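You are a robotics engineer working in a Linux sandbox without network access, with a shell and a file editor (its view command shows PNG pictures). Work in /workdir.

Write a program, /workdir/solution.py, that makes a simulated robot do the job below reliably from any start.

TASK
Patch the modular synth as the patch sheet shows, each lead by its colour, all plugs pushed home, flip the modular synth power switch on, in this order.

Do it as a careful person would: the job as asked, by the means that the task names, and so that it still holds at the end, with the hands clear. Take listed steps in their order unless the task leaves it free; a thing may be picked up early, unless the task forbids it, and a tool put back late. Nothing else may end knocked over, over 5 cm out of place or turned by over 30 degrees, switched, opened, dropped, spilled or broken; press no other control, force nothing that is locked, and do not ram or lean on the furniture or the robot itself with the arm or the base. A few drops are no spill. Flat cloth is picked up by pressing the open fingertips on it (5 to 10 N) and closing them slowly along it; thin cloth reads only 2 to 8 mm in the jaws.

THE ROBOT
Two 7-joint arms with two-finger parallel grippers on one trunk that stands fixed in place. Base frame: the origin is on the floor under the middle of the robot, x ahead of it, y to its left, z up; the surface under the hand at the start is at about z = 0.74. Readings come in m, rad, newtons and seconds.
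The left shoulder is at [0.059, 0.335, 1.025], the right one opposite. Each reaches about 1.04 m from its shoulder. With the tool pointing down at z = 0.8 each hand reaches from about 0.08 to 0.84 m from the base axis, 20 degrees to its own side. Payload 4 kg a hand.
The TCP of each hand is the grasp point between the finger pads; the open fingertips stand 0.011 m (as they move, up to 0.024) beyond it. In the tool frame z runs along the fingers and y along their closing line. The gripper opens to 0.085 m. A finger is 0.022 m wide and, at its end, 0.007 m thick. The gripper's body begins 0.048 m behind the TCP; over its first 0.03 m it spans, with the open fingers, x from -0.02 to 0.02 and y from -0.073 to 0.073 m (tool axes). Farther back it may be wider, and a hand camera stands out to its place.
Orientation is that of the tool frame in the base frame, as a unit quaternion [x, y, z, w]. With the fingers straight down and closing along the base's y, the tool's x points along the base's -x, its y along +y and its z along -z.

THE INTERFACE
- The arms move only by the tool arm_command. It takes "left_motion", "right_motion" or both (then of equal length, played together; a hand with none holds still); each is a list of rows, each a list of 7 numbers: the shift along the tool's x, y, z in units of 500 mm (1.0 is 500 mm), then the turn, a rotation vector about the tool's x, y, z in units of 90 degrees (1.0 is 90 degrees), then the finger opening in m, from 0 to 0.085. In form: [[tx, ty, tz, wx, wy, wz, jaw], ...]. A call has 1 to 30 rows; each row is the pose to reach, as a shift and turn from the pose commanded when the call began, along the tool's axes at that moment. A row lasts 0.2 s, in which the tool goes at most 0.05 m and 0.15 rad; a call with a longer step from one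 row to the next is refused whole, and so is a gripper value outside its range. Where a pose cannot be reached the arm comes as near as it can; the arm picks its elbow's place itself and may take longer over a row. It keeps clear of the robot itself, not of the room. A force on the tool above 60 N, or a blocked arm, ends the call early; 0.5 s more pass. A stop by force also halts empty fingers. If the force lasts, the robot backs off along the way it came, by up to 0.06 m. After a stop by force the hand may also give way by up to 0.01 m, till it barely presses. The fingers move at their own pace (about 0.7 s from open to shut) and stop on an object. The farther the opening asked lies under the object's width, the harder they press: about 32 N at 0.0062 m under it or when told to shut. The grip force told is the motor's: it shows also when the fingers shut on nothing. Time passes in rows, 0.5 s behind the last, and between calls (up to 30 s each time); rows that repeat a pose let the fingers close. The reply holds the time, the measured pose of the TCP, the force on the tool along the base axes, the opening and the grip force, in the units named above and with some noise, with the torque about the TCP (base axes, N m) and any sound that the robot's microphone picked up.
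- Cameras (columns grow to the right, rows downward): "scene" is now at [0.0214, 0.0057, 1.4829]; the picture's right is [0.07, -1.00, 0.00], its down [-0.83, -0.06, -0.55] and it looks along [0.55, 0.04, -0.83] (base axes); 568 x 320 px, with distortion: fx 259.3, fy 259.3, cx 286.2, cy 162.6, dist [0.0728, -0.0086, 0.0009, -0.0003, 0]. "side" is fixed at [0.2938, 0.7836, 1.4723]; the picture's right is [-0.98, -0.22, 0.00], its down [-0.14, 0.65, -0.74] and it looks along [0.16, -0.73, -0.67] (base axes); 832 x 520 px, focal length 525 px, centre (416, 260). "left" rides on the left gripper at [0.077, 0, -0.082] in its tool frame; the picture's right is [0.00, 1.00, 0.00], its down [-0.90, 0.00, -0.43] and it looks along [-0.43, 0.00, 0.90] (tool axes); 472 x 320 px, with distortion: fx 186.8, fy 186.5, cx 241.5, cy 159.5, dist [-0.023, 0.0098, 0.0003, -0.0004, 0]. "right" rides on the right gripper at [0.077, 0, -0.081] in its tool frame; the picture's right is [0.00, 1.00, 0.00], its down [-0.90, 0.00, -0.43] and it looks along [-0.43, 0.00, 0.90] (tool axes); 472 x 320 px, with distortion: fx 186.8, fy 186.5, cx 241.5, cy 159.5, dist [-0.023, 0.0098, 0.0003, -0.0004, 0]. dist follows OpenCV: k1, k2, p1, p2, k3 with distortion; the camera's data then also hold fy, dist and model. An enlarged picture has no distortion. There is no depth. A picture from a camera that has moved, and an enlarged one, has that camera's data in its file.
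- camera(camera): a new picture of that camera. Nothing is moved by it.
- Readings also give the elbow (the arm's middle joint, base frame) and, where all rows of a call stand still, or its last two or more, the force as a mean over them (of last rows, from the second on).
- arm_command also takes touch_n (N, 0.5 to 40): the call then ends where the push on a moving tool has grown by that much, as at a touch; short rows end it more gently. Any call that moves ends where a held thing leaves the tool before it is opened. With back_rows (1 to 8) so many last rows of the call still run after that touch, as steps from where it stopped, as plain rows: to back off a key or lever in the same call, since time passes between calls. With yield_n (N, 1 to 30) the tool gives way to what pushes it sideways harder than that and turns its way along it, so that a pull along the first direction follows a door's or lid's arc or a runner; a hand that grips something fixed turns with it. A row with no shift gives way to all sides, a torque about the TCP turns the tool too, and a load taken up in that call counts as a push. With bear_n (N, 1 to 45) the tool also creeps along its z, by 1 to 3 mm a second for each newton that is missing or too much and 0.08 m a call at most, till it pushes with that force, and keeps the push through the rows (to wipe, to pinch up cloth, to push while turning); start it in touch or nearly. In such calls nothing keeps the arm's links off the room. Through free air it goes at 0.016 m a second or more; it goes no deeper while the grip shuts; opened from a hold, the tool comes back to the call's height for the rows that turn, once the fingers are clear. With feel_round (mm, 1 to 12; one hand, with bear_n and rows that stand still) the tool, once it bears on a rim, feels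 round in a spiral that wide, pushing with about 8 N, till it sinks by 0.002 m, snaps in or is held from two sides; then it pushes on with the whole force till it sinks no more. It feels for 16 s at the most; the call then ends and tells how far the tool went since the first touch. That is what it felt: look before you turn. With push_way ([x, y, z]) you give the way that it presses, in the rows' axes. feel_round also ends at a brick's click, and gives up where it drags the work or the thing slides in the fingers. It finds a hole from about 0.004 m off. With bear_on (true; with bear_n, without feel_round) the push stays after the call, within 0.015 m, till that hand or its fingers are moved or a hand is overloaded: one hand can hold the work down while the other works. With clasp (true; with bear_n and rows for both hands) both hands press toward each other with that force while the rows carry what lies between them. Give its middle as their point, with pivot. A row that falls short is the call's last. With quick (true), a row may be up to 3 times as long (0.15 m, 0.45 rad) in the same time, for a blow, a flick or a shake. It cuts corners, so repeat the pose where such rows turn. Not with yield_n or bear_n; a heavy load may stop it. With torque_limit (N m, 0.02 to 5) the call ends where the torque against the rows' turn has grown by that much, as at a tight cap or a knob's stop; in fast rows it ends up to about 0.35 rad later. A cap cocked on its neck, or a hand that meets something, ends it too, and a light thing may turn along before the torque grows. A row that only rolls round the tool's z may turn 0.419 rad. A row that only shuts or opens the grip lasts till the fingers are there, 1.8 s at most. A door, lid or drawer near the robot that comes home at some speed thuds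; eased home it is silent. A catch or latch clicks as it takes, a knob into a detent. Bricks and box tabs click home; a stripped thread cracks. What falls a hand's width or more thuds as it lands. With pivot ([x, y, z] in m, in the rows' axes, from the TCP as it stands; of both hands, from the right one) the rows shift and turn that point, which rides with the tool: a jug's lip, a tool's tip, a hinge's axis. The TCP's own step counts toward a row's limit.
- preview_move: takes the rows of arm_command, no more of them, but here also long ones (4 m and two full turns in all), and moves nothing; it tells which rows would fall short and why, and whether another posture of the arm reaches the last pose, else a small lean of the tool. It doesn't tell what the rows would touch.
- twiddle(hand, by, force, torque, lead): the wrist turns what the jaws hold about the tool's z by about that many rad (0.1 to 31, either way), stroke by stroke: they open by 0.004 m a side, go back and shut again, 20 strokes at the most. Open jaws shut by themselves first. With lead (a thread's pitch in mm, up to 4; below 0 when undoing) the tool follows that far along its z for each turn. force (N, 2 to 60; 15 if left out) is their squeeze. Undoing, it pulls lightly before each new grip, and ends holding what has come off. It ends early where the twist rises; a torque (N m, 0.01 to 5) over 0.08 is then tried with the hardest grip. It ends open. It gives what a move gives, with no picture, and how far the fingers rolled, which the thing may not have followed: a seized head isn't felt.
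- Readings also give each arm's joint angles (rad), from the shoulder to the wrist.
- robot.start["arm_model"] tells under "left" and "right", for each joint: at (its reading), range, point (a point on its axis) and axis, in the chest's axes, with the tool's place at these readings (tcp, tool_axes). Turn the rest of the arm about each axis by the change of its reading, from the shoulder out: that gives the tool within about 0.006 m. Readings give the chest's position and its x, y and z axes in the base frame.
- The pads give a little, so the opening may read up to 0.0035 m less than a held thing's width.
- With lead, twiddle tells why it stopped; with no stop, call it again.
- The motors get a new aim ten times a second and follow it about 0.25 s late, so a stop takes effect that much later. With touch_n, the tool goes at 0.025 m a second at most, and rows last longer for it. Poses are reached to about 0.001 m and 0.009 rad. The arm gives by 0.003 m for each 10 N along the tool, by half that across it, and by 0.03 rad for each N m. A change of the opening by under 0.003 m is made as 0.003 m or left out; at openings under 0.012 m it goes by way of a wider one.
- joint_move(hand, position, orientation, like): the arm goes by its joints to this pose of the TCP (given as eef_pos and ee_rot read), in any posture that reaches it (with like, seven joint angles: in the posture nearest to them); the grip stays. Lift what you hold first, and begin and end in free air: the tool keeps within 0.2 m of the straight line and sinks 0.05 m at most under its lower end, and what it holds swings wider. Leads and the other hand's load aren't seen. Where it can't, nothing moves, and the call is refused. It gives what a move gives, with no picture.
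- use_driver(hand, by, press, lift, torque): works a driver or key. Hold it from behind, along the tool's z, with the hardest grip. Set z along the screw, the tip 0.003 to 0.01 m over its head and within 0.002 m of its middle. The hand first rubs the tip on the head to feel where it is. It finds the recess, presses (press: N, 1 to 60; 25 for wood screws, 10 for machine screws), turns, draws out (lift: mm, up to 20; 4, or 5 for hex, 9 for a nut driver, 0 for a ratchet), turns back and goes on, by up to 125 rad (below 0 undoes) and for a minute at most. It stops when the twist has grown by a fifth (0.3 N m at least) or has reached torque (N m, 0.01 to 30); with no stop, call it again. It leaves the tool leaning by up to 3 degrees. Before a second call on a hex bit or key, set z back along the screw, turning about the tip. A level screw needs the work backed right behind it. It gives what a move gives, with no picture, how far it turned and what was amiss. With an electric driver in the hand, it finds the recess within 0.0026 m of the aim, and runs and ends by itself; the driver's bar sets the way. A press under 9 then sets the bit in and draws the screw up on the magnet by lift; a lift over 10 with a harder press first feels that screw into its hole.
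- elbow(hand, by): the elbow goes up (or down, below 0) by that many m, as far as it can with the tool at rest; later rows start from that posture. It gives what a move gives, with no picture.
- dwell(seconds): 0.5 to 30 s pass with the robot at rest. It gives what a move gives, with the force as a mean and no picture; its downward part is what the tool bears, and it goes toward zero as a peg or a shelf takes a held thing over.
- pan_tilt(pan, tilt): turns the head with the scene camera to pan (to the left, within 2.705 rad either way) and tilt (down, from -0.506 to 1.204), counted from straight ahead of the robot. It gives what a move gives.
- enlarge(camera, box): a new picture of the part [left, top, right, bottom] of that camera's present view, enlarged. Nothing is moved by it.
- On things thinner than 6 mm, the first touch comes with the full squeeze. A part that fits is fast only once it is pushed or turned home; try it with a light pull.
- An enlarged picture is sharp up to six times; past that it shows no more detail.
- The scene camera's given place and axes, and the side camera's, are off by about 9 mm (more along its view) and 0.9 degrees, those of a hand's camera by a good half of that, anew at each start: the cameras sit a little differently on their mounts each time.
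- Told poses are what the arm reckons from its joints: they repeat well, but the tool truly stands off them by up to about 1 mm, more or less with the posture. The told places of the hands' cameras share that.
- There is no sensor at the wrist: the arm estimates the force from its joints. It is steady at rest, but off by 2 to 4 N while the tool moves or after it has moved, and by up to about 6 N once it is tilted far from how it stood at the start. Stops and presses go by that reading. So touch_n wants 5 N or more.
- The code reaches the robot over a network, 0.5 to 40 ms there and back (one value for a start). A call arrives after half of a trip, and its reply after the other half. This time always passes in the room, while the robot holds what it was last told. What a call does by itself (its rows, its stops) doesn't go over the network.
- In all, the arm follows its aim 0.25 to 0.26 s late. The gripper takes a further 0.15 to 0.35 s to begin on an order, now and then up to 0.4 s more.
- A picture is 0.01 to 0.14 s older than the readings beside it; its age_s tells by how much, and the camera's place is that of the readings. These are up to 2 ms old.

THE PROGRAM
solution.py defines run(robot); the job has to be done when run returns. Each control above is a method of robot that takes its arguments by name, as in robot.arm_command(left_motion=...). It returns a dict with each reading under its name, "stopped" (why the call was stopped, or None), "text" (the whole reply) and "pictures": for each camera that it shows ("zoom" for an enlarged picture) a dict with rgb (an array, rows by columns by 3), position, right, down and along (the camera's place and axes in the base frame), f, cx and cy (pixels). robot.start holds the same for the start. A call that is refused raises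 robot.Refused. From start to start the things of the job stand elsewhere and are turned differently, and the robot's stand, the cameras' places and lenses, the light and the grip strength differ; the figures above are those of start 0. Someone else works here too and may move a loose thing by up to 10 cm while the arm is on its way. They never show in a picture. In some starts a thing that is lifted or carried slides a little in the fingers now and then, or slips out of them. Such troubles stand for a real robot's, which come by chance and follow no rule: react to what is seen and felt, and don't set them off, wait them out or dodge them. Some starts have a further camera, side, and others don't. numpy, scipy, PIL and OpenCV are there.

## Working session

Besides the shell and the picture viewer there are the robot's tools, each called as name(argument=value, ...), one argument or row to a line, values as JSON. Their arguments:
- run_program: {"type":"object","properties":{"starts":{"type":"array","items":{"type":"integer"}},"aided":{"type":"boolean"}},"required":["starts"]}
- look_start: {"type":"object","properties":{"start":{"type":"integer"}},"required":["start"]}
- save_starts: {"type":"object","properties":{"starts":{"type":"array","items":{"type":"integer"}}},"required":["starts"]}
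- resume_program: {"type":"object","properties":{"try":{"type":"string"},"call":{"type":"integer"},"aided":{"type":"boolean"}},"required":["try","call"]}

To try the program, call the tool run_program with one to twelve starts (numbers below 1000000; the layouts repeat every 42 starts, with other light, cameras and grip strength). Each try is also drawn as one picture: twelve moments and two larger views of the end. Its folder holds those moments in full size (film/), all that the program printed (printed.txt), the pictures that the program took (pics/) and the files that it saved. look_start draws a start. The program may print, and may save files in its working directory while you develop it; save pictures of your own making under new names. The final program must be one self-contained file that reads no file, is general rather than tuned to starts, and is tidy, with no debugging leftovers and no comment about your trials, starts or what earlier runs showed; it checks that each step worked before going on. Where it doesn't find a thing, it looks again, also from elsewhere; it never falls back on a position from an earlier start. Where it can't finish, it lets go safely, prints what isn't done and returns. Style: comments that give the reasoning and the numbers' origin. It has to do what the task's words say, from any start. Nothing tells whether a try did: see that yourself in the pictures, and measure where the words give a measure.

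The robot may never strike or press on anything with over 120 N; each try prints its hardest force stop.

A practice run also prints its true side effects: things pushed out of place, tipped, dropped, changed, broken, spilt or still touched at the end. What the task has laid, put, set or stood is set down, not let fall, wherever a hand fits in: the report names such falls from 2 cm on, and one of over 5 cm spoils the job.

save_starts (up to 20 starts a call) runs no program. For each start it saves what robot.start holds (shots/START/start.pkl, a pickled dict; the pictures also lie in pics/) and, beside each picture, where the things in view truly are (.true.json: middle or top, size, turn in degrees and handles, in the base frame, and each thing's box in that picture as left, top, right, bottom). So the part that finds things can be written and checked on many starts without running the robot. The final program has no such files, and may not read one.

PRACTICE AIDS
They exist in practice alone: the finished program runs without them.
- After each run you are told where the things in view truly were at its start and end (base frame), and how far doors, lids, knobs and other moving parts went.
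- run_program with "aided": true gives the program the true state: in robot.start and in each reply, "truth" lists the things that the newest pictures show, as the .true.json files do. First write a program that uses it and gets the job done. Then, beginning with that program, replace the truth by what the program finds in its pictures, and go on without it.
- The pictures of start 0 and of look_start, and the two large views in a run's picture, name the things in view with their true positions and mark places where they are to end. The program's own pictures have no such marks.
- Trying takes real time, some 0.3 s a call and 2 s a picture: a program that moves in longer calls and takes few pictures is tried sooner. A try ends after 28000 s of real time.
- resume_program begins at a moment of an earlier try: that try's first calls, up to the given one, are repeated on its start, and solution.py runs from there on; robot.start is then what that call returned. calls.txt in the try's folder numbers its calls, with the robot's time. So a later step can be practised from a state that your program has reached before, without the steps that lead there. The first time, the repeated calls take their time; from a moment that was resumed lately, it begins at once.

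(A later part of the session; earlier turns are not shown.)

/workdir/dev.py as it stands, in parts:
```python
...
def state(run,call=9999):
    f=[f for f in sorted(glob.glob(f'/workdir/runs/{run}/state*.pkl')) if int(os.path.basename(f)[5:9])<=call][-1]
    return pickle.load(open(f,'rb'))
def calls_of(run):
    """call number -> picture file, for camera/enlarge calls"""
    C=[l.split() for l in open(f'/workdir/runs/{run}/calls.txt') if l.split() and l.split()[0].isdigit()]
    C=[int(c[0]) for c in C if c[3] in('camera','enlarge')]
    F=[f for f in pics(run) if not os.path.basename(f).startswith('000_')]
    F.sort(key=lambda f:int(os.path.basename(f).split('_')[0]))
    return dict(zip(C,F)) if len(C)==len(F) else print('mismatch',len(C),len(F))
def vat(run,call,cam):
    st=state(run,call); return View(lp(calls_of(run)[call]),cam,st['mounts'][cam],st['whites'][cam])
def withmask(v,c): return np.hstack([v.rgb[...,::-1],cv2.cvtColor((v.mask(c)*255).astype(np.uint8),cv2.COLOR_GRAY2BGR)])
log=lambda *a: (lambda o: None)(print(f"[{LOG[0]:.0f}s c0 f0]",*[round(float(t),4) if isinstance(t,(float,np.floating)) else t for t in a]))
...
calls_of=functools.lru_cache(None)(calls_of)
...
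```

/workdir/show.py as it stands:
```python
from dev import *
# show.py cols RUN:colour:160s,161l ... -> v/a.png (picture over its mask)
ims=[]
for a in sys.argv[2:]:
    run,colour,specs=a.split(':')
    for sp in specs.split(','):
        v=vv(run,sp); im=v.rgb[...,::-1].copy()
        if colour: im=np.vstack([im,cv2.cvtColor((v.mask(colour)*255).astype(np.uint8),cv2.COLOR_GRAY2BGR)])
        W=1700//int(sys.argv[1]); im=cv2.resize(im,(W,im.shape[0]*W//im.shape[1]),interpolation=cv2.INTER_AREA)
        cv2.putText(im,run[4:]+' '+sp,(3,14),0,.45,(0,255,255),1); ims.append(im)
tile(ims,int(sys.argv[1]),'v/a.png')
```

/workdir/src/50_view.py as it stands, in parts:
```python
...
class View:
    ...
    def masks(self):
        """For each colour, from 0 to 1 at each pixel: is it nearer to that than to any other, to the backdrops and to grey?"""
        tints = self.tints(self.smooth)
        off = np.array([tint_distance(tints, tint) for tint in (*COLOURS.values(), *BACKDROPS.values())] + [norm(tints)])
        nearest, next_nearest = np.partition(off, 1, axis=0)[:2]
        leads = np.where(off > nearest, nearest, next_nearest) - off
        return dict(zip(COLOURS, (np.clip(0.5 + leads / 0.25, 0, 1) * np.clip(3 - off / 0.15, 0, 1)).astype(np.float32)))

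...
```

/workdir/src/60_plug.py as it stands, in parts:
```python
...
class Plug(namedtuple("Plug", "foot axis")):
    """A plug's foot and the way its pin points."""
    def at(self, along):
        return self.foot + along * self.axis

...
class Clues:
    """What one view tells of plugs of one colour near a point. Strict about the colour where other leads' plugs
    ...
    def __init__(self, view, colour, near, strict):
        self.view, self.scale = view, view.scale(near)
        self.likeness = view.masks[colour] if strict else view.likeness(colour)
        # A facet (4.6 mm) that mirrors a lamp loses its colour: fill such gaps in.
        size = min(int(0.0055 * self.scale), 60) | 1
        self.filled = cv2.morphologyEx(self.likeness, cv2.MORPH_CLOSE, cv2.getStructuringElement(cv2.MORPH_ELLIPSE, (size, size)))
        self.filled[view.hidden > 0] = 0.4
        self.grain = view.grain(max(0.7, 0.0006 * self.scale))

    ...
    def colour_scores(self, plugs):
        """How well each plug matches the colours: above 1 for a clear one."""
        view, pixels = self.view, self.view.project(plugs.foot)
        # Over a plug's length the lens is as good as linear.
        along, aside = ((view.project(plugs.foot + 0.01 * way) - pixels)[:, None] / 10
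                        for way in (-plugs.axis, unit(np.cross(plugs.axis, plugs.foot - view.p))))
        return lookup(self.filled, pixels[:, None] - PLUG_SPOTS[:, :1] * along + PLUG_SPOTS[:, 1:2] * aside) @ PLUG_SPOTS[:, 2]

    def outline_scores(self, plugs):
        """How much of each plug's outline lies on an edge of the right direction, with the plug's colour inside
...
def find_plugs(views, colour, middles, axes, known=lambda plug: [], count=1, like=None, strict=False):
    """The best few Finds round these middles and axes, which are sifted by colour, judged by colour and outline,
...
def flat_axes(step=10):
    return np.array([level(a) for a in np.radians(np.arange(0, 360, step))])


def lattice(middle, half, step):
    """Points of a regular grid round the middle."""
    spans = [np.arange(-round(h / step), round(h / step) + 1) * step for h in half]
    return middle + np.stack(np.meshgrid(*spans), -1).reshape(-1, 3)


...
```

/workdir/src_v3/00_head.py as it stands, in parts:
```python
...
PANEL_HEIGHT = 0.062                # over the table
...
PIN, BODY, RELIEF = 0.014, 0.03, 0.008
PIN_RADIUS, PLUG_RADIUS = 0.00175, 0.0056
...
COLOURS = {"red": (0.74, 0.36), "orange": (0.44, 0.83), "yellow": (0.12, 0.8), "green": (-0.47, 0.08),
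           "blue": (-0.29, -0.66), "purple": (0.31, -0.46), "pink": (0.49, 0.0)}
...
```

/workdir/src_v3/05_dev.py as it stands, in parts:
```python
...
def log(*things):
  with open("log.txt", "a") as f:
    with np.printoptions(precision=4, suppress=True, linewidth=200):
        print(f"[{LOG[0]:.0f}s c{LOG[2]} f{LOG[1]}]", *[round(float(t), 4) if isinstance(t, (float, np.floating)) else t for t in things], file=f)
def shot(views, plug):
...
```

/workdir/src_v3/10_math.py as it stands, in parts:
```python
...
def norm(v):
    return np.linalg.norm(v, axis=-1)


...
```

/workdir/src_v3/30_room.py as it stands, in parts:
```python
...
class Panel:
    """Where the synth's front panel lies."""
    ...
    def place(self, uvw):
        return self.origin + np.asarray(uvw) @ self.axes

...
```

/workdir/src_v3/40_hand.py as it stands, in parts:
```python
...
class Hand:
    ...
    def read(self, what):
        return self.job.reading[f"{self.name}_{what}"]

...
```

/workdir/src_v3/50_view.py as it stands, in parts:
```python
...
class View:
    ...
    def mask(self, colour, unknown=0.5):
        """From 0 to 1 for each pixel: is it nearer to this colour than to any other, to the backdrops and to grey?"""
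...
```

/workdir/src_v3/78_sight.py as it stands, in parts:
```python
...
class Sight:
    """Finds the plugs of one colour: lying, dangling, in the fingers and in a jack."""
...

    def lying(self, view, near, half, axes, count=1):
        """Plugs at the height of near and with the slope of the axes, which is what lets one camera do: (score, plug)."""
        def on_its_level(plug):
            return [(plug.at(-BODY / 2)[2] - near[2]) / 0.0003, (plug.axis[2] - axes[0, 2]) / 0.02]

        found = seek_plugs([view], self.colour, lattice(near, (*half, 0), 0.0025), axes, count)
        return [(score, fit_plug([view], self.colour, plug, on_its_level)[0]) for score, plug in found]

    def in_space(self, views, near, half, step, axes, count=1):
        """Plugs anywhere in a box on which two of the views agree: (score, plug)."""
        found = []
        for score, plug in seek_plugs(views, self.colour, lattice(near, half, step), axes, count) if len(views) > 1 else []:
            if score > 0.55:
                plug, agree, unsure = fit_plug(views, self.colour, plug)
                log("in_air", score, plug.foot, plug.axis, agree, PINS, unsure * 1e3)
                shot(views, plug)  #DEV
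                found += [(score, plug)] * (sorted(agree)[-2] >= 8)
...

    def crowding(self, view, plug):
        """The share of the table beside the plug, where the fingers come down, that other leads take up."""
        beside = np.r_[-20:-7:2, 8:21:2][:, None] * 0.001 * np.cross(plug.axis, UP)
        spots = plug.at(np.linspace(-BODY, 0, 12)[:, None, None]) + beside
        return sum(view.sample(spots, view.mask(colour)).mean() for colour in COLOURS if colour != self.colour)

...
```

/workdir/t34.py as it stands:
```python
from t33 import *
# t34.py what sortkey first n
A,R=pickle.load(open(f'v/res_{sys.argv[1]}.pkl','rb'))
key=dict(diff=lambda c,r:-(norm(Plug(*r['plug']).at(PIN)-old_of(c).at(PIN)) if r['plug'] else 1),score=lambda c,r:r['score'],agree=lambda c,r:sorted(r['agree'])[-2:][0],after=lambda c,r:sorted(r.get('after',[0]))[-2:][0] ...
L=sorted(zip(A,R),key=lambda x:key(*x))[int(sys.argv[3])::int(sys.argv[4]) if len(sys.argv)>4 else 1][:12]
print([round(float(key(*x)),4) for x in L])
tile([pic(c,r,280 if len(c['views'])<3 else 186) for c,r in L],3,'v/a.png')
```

```bash
cd /workdir && export OMP_NUM_THREADS=1 && sed -i 's/v\.mask(colour)/v.masks[colour]/' show.py && sed -i 's/v\.mask(c)/v.masks[c]/' dev.py && grep -n "mask(" src/*.py fake.py; cat fake.py t13.py; time python t33.py grip 2
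```

```text
src/78_sight.py:32:        return sum(view.sample(spots, view.mask(colour)).mean() for colour in COLOURS if colour != self.colour)
from dev import *
class Fake:
    """kinematic stand-in"""
    class Refused(Exception): pass
    def __init__(s,n):
        s.start=pickle.load(open(f'/workdir/shots/{n}/start.pkl','rb')); s.r=dict(s.start); s.C=chains(n); s.t=0; s.n=0
    def set(s,h,q):
        p,R=(a[0] for a in s.C[h].forward(q[None])[:2]); s.t+=.5+3*abs(q-s.r[h+'_joint angles']).max(); s.n+=1
        s.r=dict(s.r); s.r.update({h+'_joint angles':q,h+'_eef_pos':p,h+'_ee_rot':Rotation.from_matrix(R).as_quat(),'time_s':s.t,'stopped':None,'text':''}); return s.r
    def joint_move(s,hand,position,orientation,like): return s.set(hand,np.array(like))
    def arm_command(s,left_motion=None,right_motion=None,**k):
        h='left' if left_motion else 'right'; rows=left_motion or right_motion; c=s.C[h]; q=np.array(s.r[h+'_joint angles'],float)
        p,R=(a[0] for a in c.forward(q[None])[:2]); short=False
        for row in rows:
            g=Pose(p+R@np.array(row[:3])*.5,R@rotation(np.array(row[3:6])*np.pi/2))
            for _ in range(6):
                pp,rot,pts,ax=(a[0] for a in c.forward(q[None])); miss=np.r_[g.p-pp,turn_of(g.R@rot.T)]
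                J=np.c_[np.cross(ax,pp-pts),ax]; q=np.clip(q+J@np.linalg.solve(J.T@J+1e-4*np.eye(6),miss),c.low,c.high)
        if norm(miss)>.003: print('   short',h,miss,q)
        s.set(h,q); s.r[h+'_finger_gap']=max(rows[-1][6],.0112); return s.r
    def dwell(s,seconds): return s.r
from fake import *
import io,contextlib,dev
PATCH=dict(green=[(1,0),(3,0)],blue=[(1,1),(2,0)],purple=[(3,1),(4,0)],red=[(2,2),(4,1)],pink=[(4,2),(5,0)],orange=[(3,2),(5,1)],yellow=[(0,2),(1,2)])
def layout(n):
    F=Fake(n); j=Job(F); v=j.eyes.lenses['scene']; P=j.room.panel=find_panel(v); j.room.sheet=find_sheet(v,j.room); j.plugs={}
    T={}
    for f in glob.glob(f'shots/{n}/pics/*.true.json'):
        for t in json.load(open(f))['things']:
            if t['name'].endswith(' plug'): T.setdefault(t['name'].split()[0],set()).add(tuple(t['centre']))
    for c in PATCH:
        pts=np.array(sorted(T.get(c,[])))
        if len(pts)!=2: pts=P.place({'pink':[[-.38,.19,0],[-.03,.16,0]],'orange':[[.02,.17,0],[.37,.15,0]],'purple':[[-.38,.15,0],[-.03,.19,0]],'yellow':[[-.44,-.15,0],[-.1,-.15,0]],'green':[[-.42,-.11,0],[-.08,-.12,0]]}.get(c,[[0,-.13,0],[.35,-.13,0]]))
        pts[:,2]=j.room.table+PLUG_RADIUS; a=unit(pts[0]-pts[1]); j.plugs[c]=[Plug(pts[0]+.008*a,a),Plug(pts[1]-.008*a,-a)]
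    return F,j
def _fl(s):
    for h in s.job.hands.values(): s.job.park(h)
    return [(0,p) for p in s.job.plugs[s.colour]]
Sight.find_loose=_fl
Survey.follow_synth=lambda s:None
Sight.look_again=lambda s,h,p:p
Sight.dangling=lambda s,cameras,near,half,step:Plug(near-.015*UP,-UP)
Sight.settled=lambda s,c,p:p
Sight.check_grip=lambda s,h:None
class L(Lead):
    def insert(s,hand):
        hand.nudge(-.026*UP); s.room.plugged[s.jacks[hand]]=s.colour; s.job.home.add(s.jacks[hand]); s.let_go(hand)
Eyes.zoom=lambda *a:None
dev.checkpoint=lambda *a:None
for n in map(int,sys.argv[2:]):
    F,j=layout(n); t0=time.time(); out=io.StringIO(); res=[]
    with contextlib.redirect_stdout(out):
        for h in j.hands.values(): j.park(h)
        for c in patching_order(PATCH):
            print('=====',c)
            L(j,c,PATCH[c]).patch()
            if not j.home.issuperset(PATCH[c]):
                res.append(f'{c}: {j.last_trouble}')
                for h in j.hands.values():
                    h.held=None; j.room.plugged.update({k:c for k in PATCH[c]})
                    F.set(h.name,np.array(F.start[h.name+'_joint angles'])); j.reading=F.r; h.aim=h.pose
    txt=out.getvalue()
    if sys.argv[1]=='v': print('\n'.join(l[:170] for l in txt.split('\n') if not any(k in l for k in('gap','touch','dangles'))))
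    print(n,j.room.panel.origin[:2].round(2),'sim',round(F.t),'calls',F.n,'cpu',round(time.time()-t0),'short',txt.count('short'),'swap',txt.count('let dangle'),'nowatch',txt.count('] None'),'skew',txt.count('skew')-txt.count('skew 0 '),'pinned',txt.count('pinned True'),'tr',{l.split('TROUBLE')[1] for l in txt.split('\n') if 'TROUBLE' in l} or '',res or '',flush=True)
103 time 1.0342213945481384 tip diff pct [0.9051 1.5224 3.1262 9.378 ] >2mm 41
score pct [0.2882 0.3904 0.5098 0.5774 0.6244] min agree [ 0.  5.  6. 10. 12.]
real	0m55.451s
user	1m44.854s
sys	0m2.573s
```

```bash
cd /workdir && export OMP_NUM_THREADS=1 && python t34.py grip diff 0 2
```

```text
[-0.026, -0.0188, -0.0171, -0.0159, -0.01, -0.0094, -0.0077, -0.0061, -0.0054, -0.0047, -0.0042, -0.0037]
```

View /workdir/v/a.png

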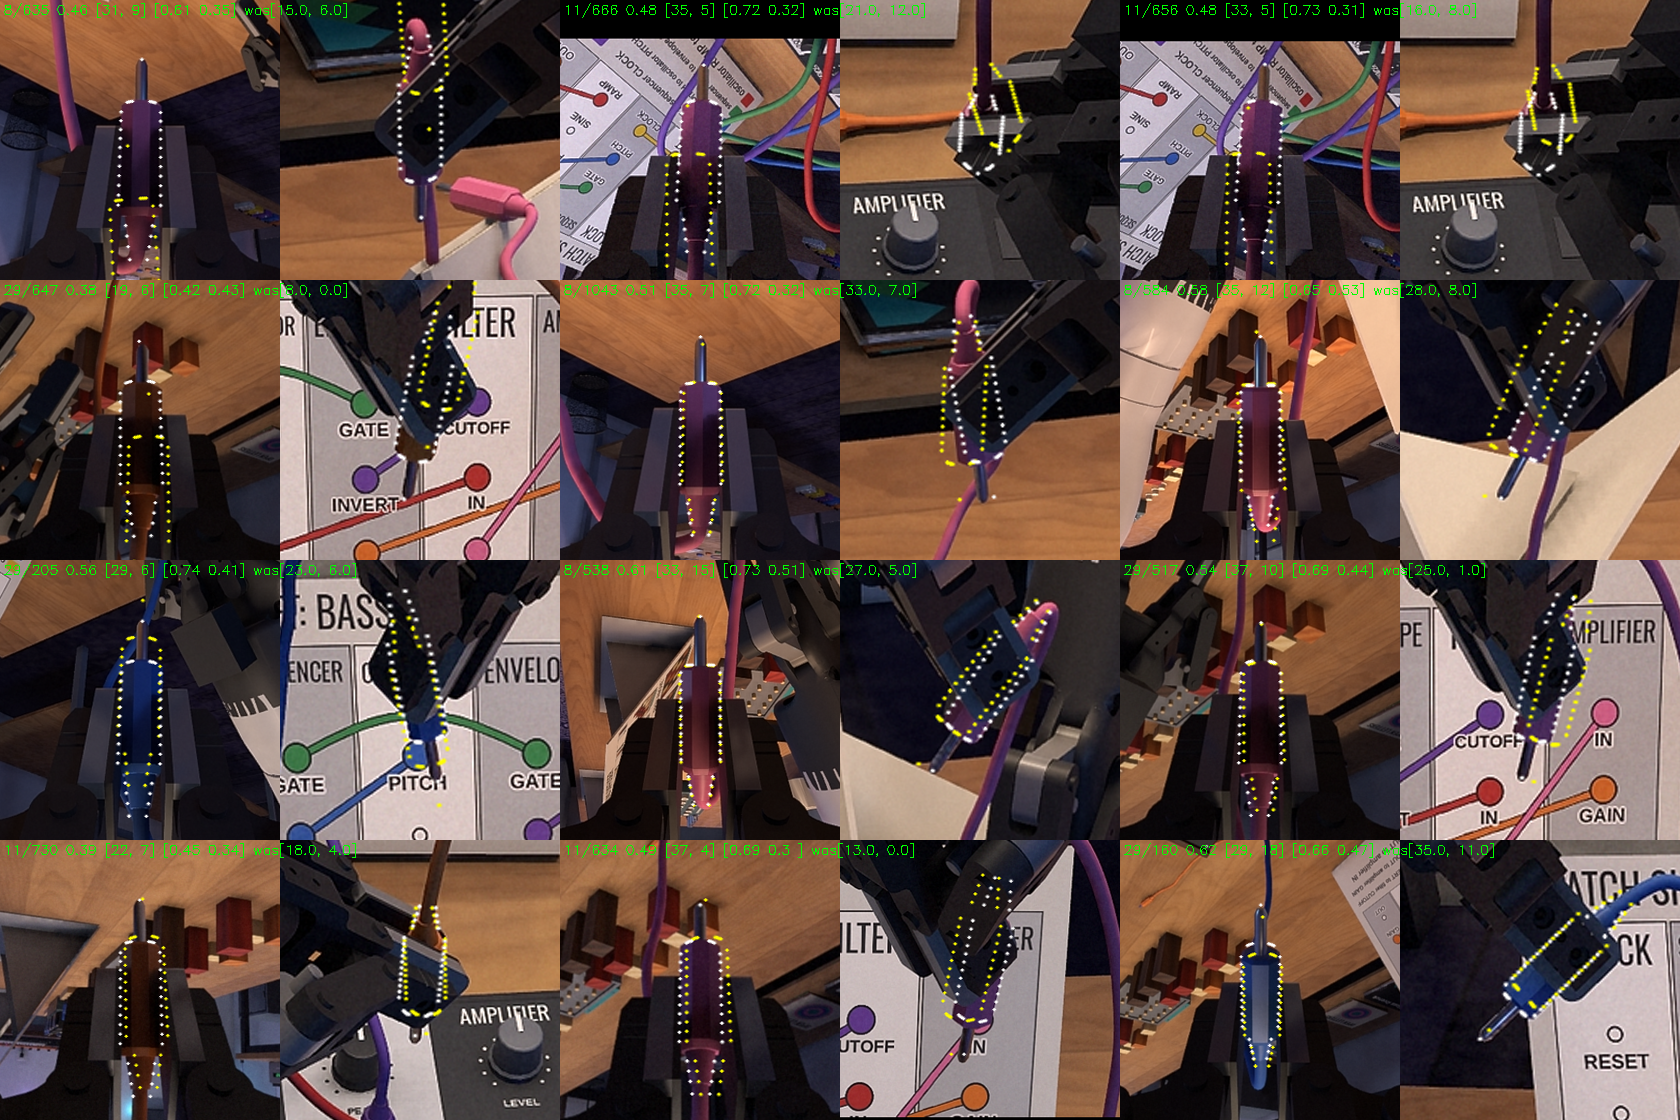

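```bash
cd /workdir && python - <<'EOF'
s=open('src/78_sight.py').read()
a=s.index("    def lying("); b=s.index("    def crowding(")
s=s[:a]+'''    def lying(self, view, near, half, axes, count=1):
        """Finds at the height of near and with the slope of the axes, which is what lets one camera do."""
        def on_its_level(plug):
            return [(plug.at(-BODY / 2)[2] - near[2]) / 0.0003, (plug.axis[2] - axes[0, 2]) / 0.02]

        return find_plugs([view], self.colour, lattice(near, (*half, 0), 0.0025), axes, on_its_level, count, strict=True)

    def in_space(self, views, near, half, step, axes, **how):
        """Finds anywhere in a box on which two of the views agree."""
        found = find_plugs(views, self.colour, lattice(near, half, step), axes, **how) if len(views) > 1 else []
        for find in found:  #DEV
            log("in_air", find.score, find.plug.foot, find.plug.axis, find.agree)  #DEV
            shot(views, find.plug)  #DEV
        return [find for find in found if find.score > 0.36 and sorted(find.agree)[-2] >= 14]

'''+s[b:]
s=s.replace("view.mask(colour)","view.masks[colour]")
open('src/78_sight.py','w').write(s)
EOF
ls runs | tail -30; cat t5.py | head -30; grep -l seek_plugs t*.py; grep -n "loose\|lying" runs/023_start0/log.txt | head -8; sed -n 30,50p runs/023_start0/calls.txt
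```

```text
008_start0
009_start0
010_start0
011_start0
012_start0
012_start9
013_start11
013_start18
013_start19
013_start20
013_start25
013_start28
013_start34
014_start0
015_start0
016_start0
017_start0
018_start0
019_start0
020_start0
020_start14
020_start8
021_start0
022_start0
023_start0
023_start11
023_start20
023_start29
023_start3
023_start8
from dev import *
for run in ['012_start0','012_start9']+[f'013_start{s}' for s in (11,18,19,20,25,28,34)]:
    V=load(run); V=[(n,v) for n,v in V if not n.startswith('000')]
    P=find_panel(V[0][1])
    cal=[v for k,(n,v) in enumerate(V) if n.split('_')[1] in('left','right') and not (k+1<len(V) and 'zoom' in V[k+1][0])]
    P1,_,ok1=fit_panel([V[1][1]],P,None,(.01,.004,.002))
    P2,m,ok=fit_panel(cal,P1,{k:np.zeros(6) for k in('left','right')},(.022,.014,.008,.004,.002))
    print(run,len(cal),P.origin,round(P.yaw,3),P1.origin,round(P1.yaw,3),round(ok1,2),P2.origin,round(P2.yaw,4),{k:(v*1e3).round(1).tolist() for k,v in m.items()},round(ok,2))
t10.py
t9.py
5:[73s c46 f0] loose [(1.2, 0.03, array([0.3762, 0.0208, 0.7443])), (1.19, 0.0, array([0.4272, 0.3787, 0.7443])), (1.2, 0.04, array([0.3763, 0.0203, 0.7443]))]
7:[82s c49 f0] lying [(1.2, array([ 0.0022,  0.0022, -0.    ]), array([ 0.149 ,  0.9888, -0.0005]))]
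8:[84s c51 f0] lying [(1.2, array([-0.0007, -0.0005,  0.    ]), array([ 0.1339,  0.991 , -0.001 ]))]
52:[182s c141 f11] loose [(1.0, 0.0, array([ 0.3315, -0.0286,  0.7447])), (1.19, 0.0, array([ 0.3523, -0.3891,  0.7447]))]
54:[191s c145 f11] lying [(1.2, array([ 0.0003,  0.0007, -0.    ]), array([-0.0566,  0.9984, -0.0012]))]
55:[192s c147 f11] lying [(1.2, array([ 0.0007, -0.0005, -0.    ]), array([-0.0542,  0.9985, -0.0022]))]
119:[351s c296 f30] loose [(1.2, 0.09, array([0.6381, 0.3623, 0.7449])), (0.95, 0.17, array([0.7119, 0.0067, 0.7449])), (0.99, 0.23, array([0.7168, 0.0064, 0.7449]))]
121:[361s c300 f30] lying [(1.199573955933253, array([ 0.002 ,  0.0017, -0.    ]), array([-0.1328,  0.9911, -0.0014]))]
30 65.0 s joint_move
31 65.0 s camera
32 68.8 s joint_move
33 70.2 s joint_move
34 70.2 s camera
35 72.9 s joint_move
36 73.5 s enlarge
37 73.8 s camera
38 74.1 s enlarge
39 74.1 s enlarge
40 74.2 s camera
41 74.5 s enlarge
42 74.8 s enlarge
43 74.9 s enlarge
44 75.3 s enlarge
45 75.4 s enlarge
46 75.5 s enlarge
47 78.7 s arm_command
48 82.3 s joint_move
49 82.3 s enlarge
50 83.5 s arm_command
```

```bash
cd /workdir && export OMP_NUM_THREADS=1 && cat > t36.py <<'EOF'
from cases import *
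import multiprocessing as mp
def job(a):
    run,c,colour=a
    st=state(run,c); P=Panel(*st['panel']); C=calls_of(run); S=Sight.__new__(Sight); S.colour=colour; out=[]; t=time.time()
    for k,(u,v) in enumerate(itertools.product((-0.28, 0.05, 0.38), (-0.13, 0.15))):
        view=vat(run,c-5+k,'scene'); near=P.place([u,v,PLUG_RADIUS-PANEL_HEIGHT])
        for f in S.lying(view,near,(.17,.24),flat_axes(),3):
            pl=Plug(f.plug.foot[None],f.plug.axis[None]); cl=Clues(view,colour,f.plug.foot,True)
            out.append((run,c-5+k,colour,float(f.score),f.agree[0],float(cl.colour_scores(pl)[0]),float(cl.outline_scores(pl)[0]),tuple(f.plug)))
    return out,time.time()-t
if __name__=='__main__':
    J=[]
    for run in [f'023_start{s}' for s in(0,3,8,11,20,29)]+['020_start14']:
        L=[l for l in open(f'runs/{run}/log.txt') if ' loose ' in l] if os.path.exists(f'runs/{run}/log.txt') else []
        if L: J+=[(run,int(re.search(r' c(\d+)',L[0])[1]),c) for c in COLOURS]
    with mp.Pool(2) as Q: R=Q.map(job,J)
    print('time',np.mean([t for _,t in R])); pickle.dump([o for o,_ in R],open('v/lying.pkl','wb'))
    for (run,c,colour),(o,_) in zip(J,R):
        u=[]
        for f in sorted(o,key=lambda f:-f[3]):
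            if all(norm(f[7][0]-g[7][0])>.02 for g in u): u.append(f)
        print(run[9:],colour,' | '.join(f'{f[3]:.2f} {f[4]} c{f[5]:.2f} o{f[6]:.2f}' for f in u[:4]))
EOF
time python t36.py
```

```text
time 2.4918411743073237
0 red 0.81 38 c1.20 o0.64 | 0.80 38 c1.20 o0.63 | 0.48 22 c0.72 o0.37 | 0.43 15 c0.88 o0.24
0 orange 0.77 37 c1.19 o0.59 | 0.70 33 c1.15 o0.51 | 0.42 15 c0.80 o0.25 | 0.41 15 c0.63 o0.32
0 yellow 0.86 38 c1.20 o0.71 | 0.78 38 c1.20 o0.60 | 0.42 17 c0.59 o0.34 | 0.41 16 c0.72 o0.28
0 green 0.86 38 c1.20 o0.71 | 0.79 38 c1.20 o0.62 | 0.36 19 c0.43 o0.33
0 blue 0.85 38 c1.20 o0.70 | 0.74 35 c1.01 o0.62 | 0.38 15 c0.41 o0.37 | 0.38 16 c0.35 o0.40
0 purple 0.89 36 c1.20 o0.75 | 0.88 38 c1.20 o0.74 | 0.40 11 c0.46 o0.36 | 0.39 17 c0.43 o0.37
0 pink 0.83 25 c1.19 o0.68 | 0.77 38 c1.17 o0.59 | 0.61 16 c0.83 o0.52 | 0.49 16 c0.70 o0.39
3 red 0.88 38 c1.14 o0.77 | 0.83 38 c1.20 o0.67 | 0.48 22 c0.69 o0.39 | 0.48 21 c0.91 o0.29
3 orange 0.69 38 c1.09 o0.51 | 0.64 33 c0.96 o0.51 | 0.42 16 c0.85 o0.23 | 0.34 20 c0.45 o0.30
3 yellow 0.86 38 c1.20 o0.72 | 0.79 38 c1.20 o0.61 | 0.42 21 c0.78 o0.27 | 0.39 12 c0.60 o0.31
3 green 0.87 38 c1.20 o0.73 | 0.84 38 c1.20 o0.69 | 0.41 22 c0.71 o0.28 | 0.38 18 c0.41 o0.37
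3 blue 0.90 38 c1.16 o0.79 | 0.85 38 c1.20 o0.70 | 0.45 19 c0.43 o0.45 | 0.44 26 c0.87 o0.27
3 purple 0.84 38 c1.20 o0.68 | 0.46 14 c0.64 o0.38 | 0.28 8 c0.37 o0.24 | 0.27 12 c0.39 o0.22
3 pink 0.66 28 c1.10 o0.47 | 0.45 11 c0.64 o0.36 | 0.42 24 c0.63 o0.32 | 0.41 17 c0.74 o0.27
8 red 0.83 38 c1.20 o0.68 | 0.81 38 c1.20 o0.64 | 0.52 24 c1.00 o0.31 | 0.48 21 c0.69 o0.39
8 orange 0.74 37 c1.18 o0.55 | 0.43 10 c0.85 o0.25 | 0.39 21 c0.59 o0.30 | 0.37 20 c0.58 o0.28
8 yellow 0.86 38 c1.20 o0.71 | 0.81 38 c1.20 o0.64 | 0.40 19 c0.50 o0.36 | 0.37 20 c0.65 o0.25
8 green 0.85 38 c1.20 o0.71 | 0.81 38 c1.20 o0.65 | 0.40 16 c0.49 o0.36 | 0.38 13 c0.51 o0.33
8 blue 0.86 38 c1.20 o0.72 | 0.72 33 c0.98 o0.61 | 0.50 26 c0.92 o0.32 | 0.39 18 c0.89 o0.18
8 purple 0.84 38 c1.20 o0.70 | 0.39 16 c0.43 o0.37 | 0.36 24 c0.67 o0.23
8 pink 0.80 38 c1.19 o0.63 | 0.77 34 c1.17 o0.60 | 0.45 20 c0.64 o0.37 | 0.45 21 c0.61 o0.36
11 red 0.85 38 c1.20 o0.70 | 0.81 38 c1.20 o0.64 | 0.49 20 c0.76 o0.38 | 0.44 21 c0.90 o0.24
11 orange 0.85 37 c1.20 o0.69 | 0.73 38 c1.19 o0.53 | 0.44 19 c0.87 o0.26 | 0.38 15 c0.56 o0.31
11 yellow 0.88 37 c1.20 o0.75 | 0.82 38 c1.20 o0.66 | 0.42 16 c0.59 o0.35 | 0.40 13 c0.66 o0.30
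11 green 0.87 38 c1.20 o0.73 | 0.84 38 c1.20 o0.68 | 0.41 17 c0.48 o0.38 | 0.38 16 c0.67 o0.26
11 blue 0.93 38 c1.20 o0.82 | 0.84 38 c1.20 o0.69 | 0.42 19 c0.54 o0.38 | 0.37 18 c0.38 o0.37
11 purple 0.86 38 c1.20 o0.70 | 0.70 23 c1.04 o0.55 | 0.47 19 c0.73 o0.36 | 0.40 21 c0.49 o0.36
11 pink 0.82 38 c1.20 o0.65 | 0.81 35 c1.15 o0.66 | 0.49 16 c0.91 o0.31 | 0.45 19 c0.84 o0.28
20 red 0.82 38 c1.20 o0.66 | 0.78 37 c1.20 o0.59 | 0.48 16 c0.85 o0.32 | 0.46 23 c0.67 o0.37
20 orange 0.78 37 c1.20 o0.60 | 0.70 36 c1.13 o0.52 | 0.41 15 c0.92 o0.19 | 0.37 16 c0.57 o0.28
20 yellow 0.83 38 c1.20 o0.68 | 0.79 38 c1.20 o0.62 | 0.39 16 c0.65 o0.29 | 0.37 18 c0.60 o0.28
20 green 0.87 38 c1.20 o0.73 | 0.81 38 c1.20 o0.64 | 0.39 8 c0.59 o0.31 | 0.33 0 c0.48 o0.26
20 blue 0.87 38 c1.12 o0.78 | 0.84 38 c1.20 o0.69 | 0.42 10 c0.62 o0.33 | 0.40 24 c0.81 o0.25
20 purple 0.85 38 c1.20 o0.69 | 0.84 32 c1.20 o0.68 | 0.45 19 c0.72 o0.33 | 0.39 19 c0.54 o0.32
20 pink 0.80 38 c1.20 o0.63 | 0.74 30 c1.19 o0.55 | 0.44 29 c0.58 o0.38 | 0.43 12 c0.62 o0.35
29 red 0.86 36 c1.20 o0.71 | 0.79 38 c1.20 o0.62 | 0.48 23 c0.69 o0.39 | 0.47 25 c0.87 o0.31
29 orange 0.75 37 c1.13 o0.58 | 0.73 36 c1.14 o0.56 | 0.35 23 c0.74 o0.18 | 0.29 11 c0.54 o0.18
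29 yellow 0.88 37 c1.20 o0.76 | 0.83 38 c1.20 o0.67 | 0.41 17 c0.64 o0.31 | 0.37 18 c0.58 o0.27
29 green 0.89 38 c1.20 o0.76 | 0.84 38 c1.20 o0.69 | 0.42 11 c0.63 o0.34 | 0.40 19 c0.45 o0.38
29 blue 0.87 38 c1.08 o0.78 | 0.86 38 c1.20 o0.71 | 0.44 18 c0.44 o0.45 | 0.43 20 c0.42 o0.43
29 purple 0.84 38 c1.20 o0.69 | 0.81 36 c1.14 o0.67 | 0.44 16 c0.65 o0.35 | 0.43 16 c0.64 o0.34
29 pink 0.80 37 c1.19 o0.63 | 0.68 36 c1.06 o0.51 | 0.51 25 c0.96 o0.32 | 0.46 21 c0.90 o0.27
real	0m58.970s
user	1m42.361s
sys	0m2.002s
```

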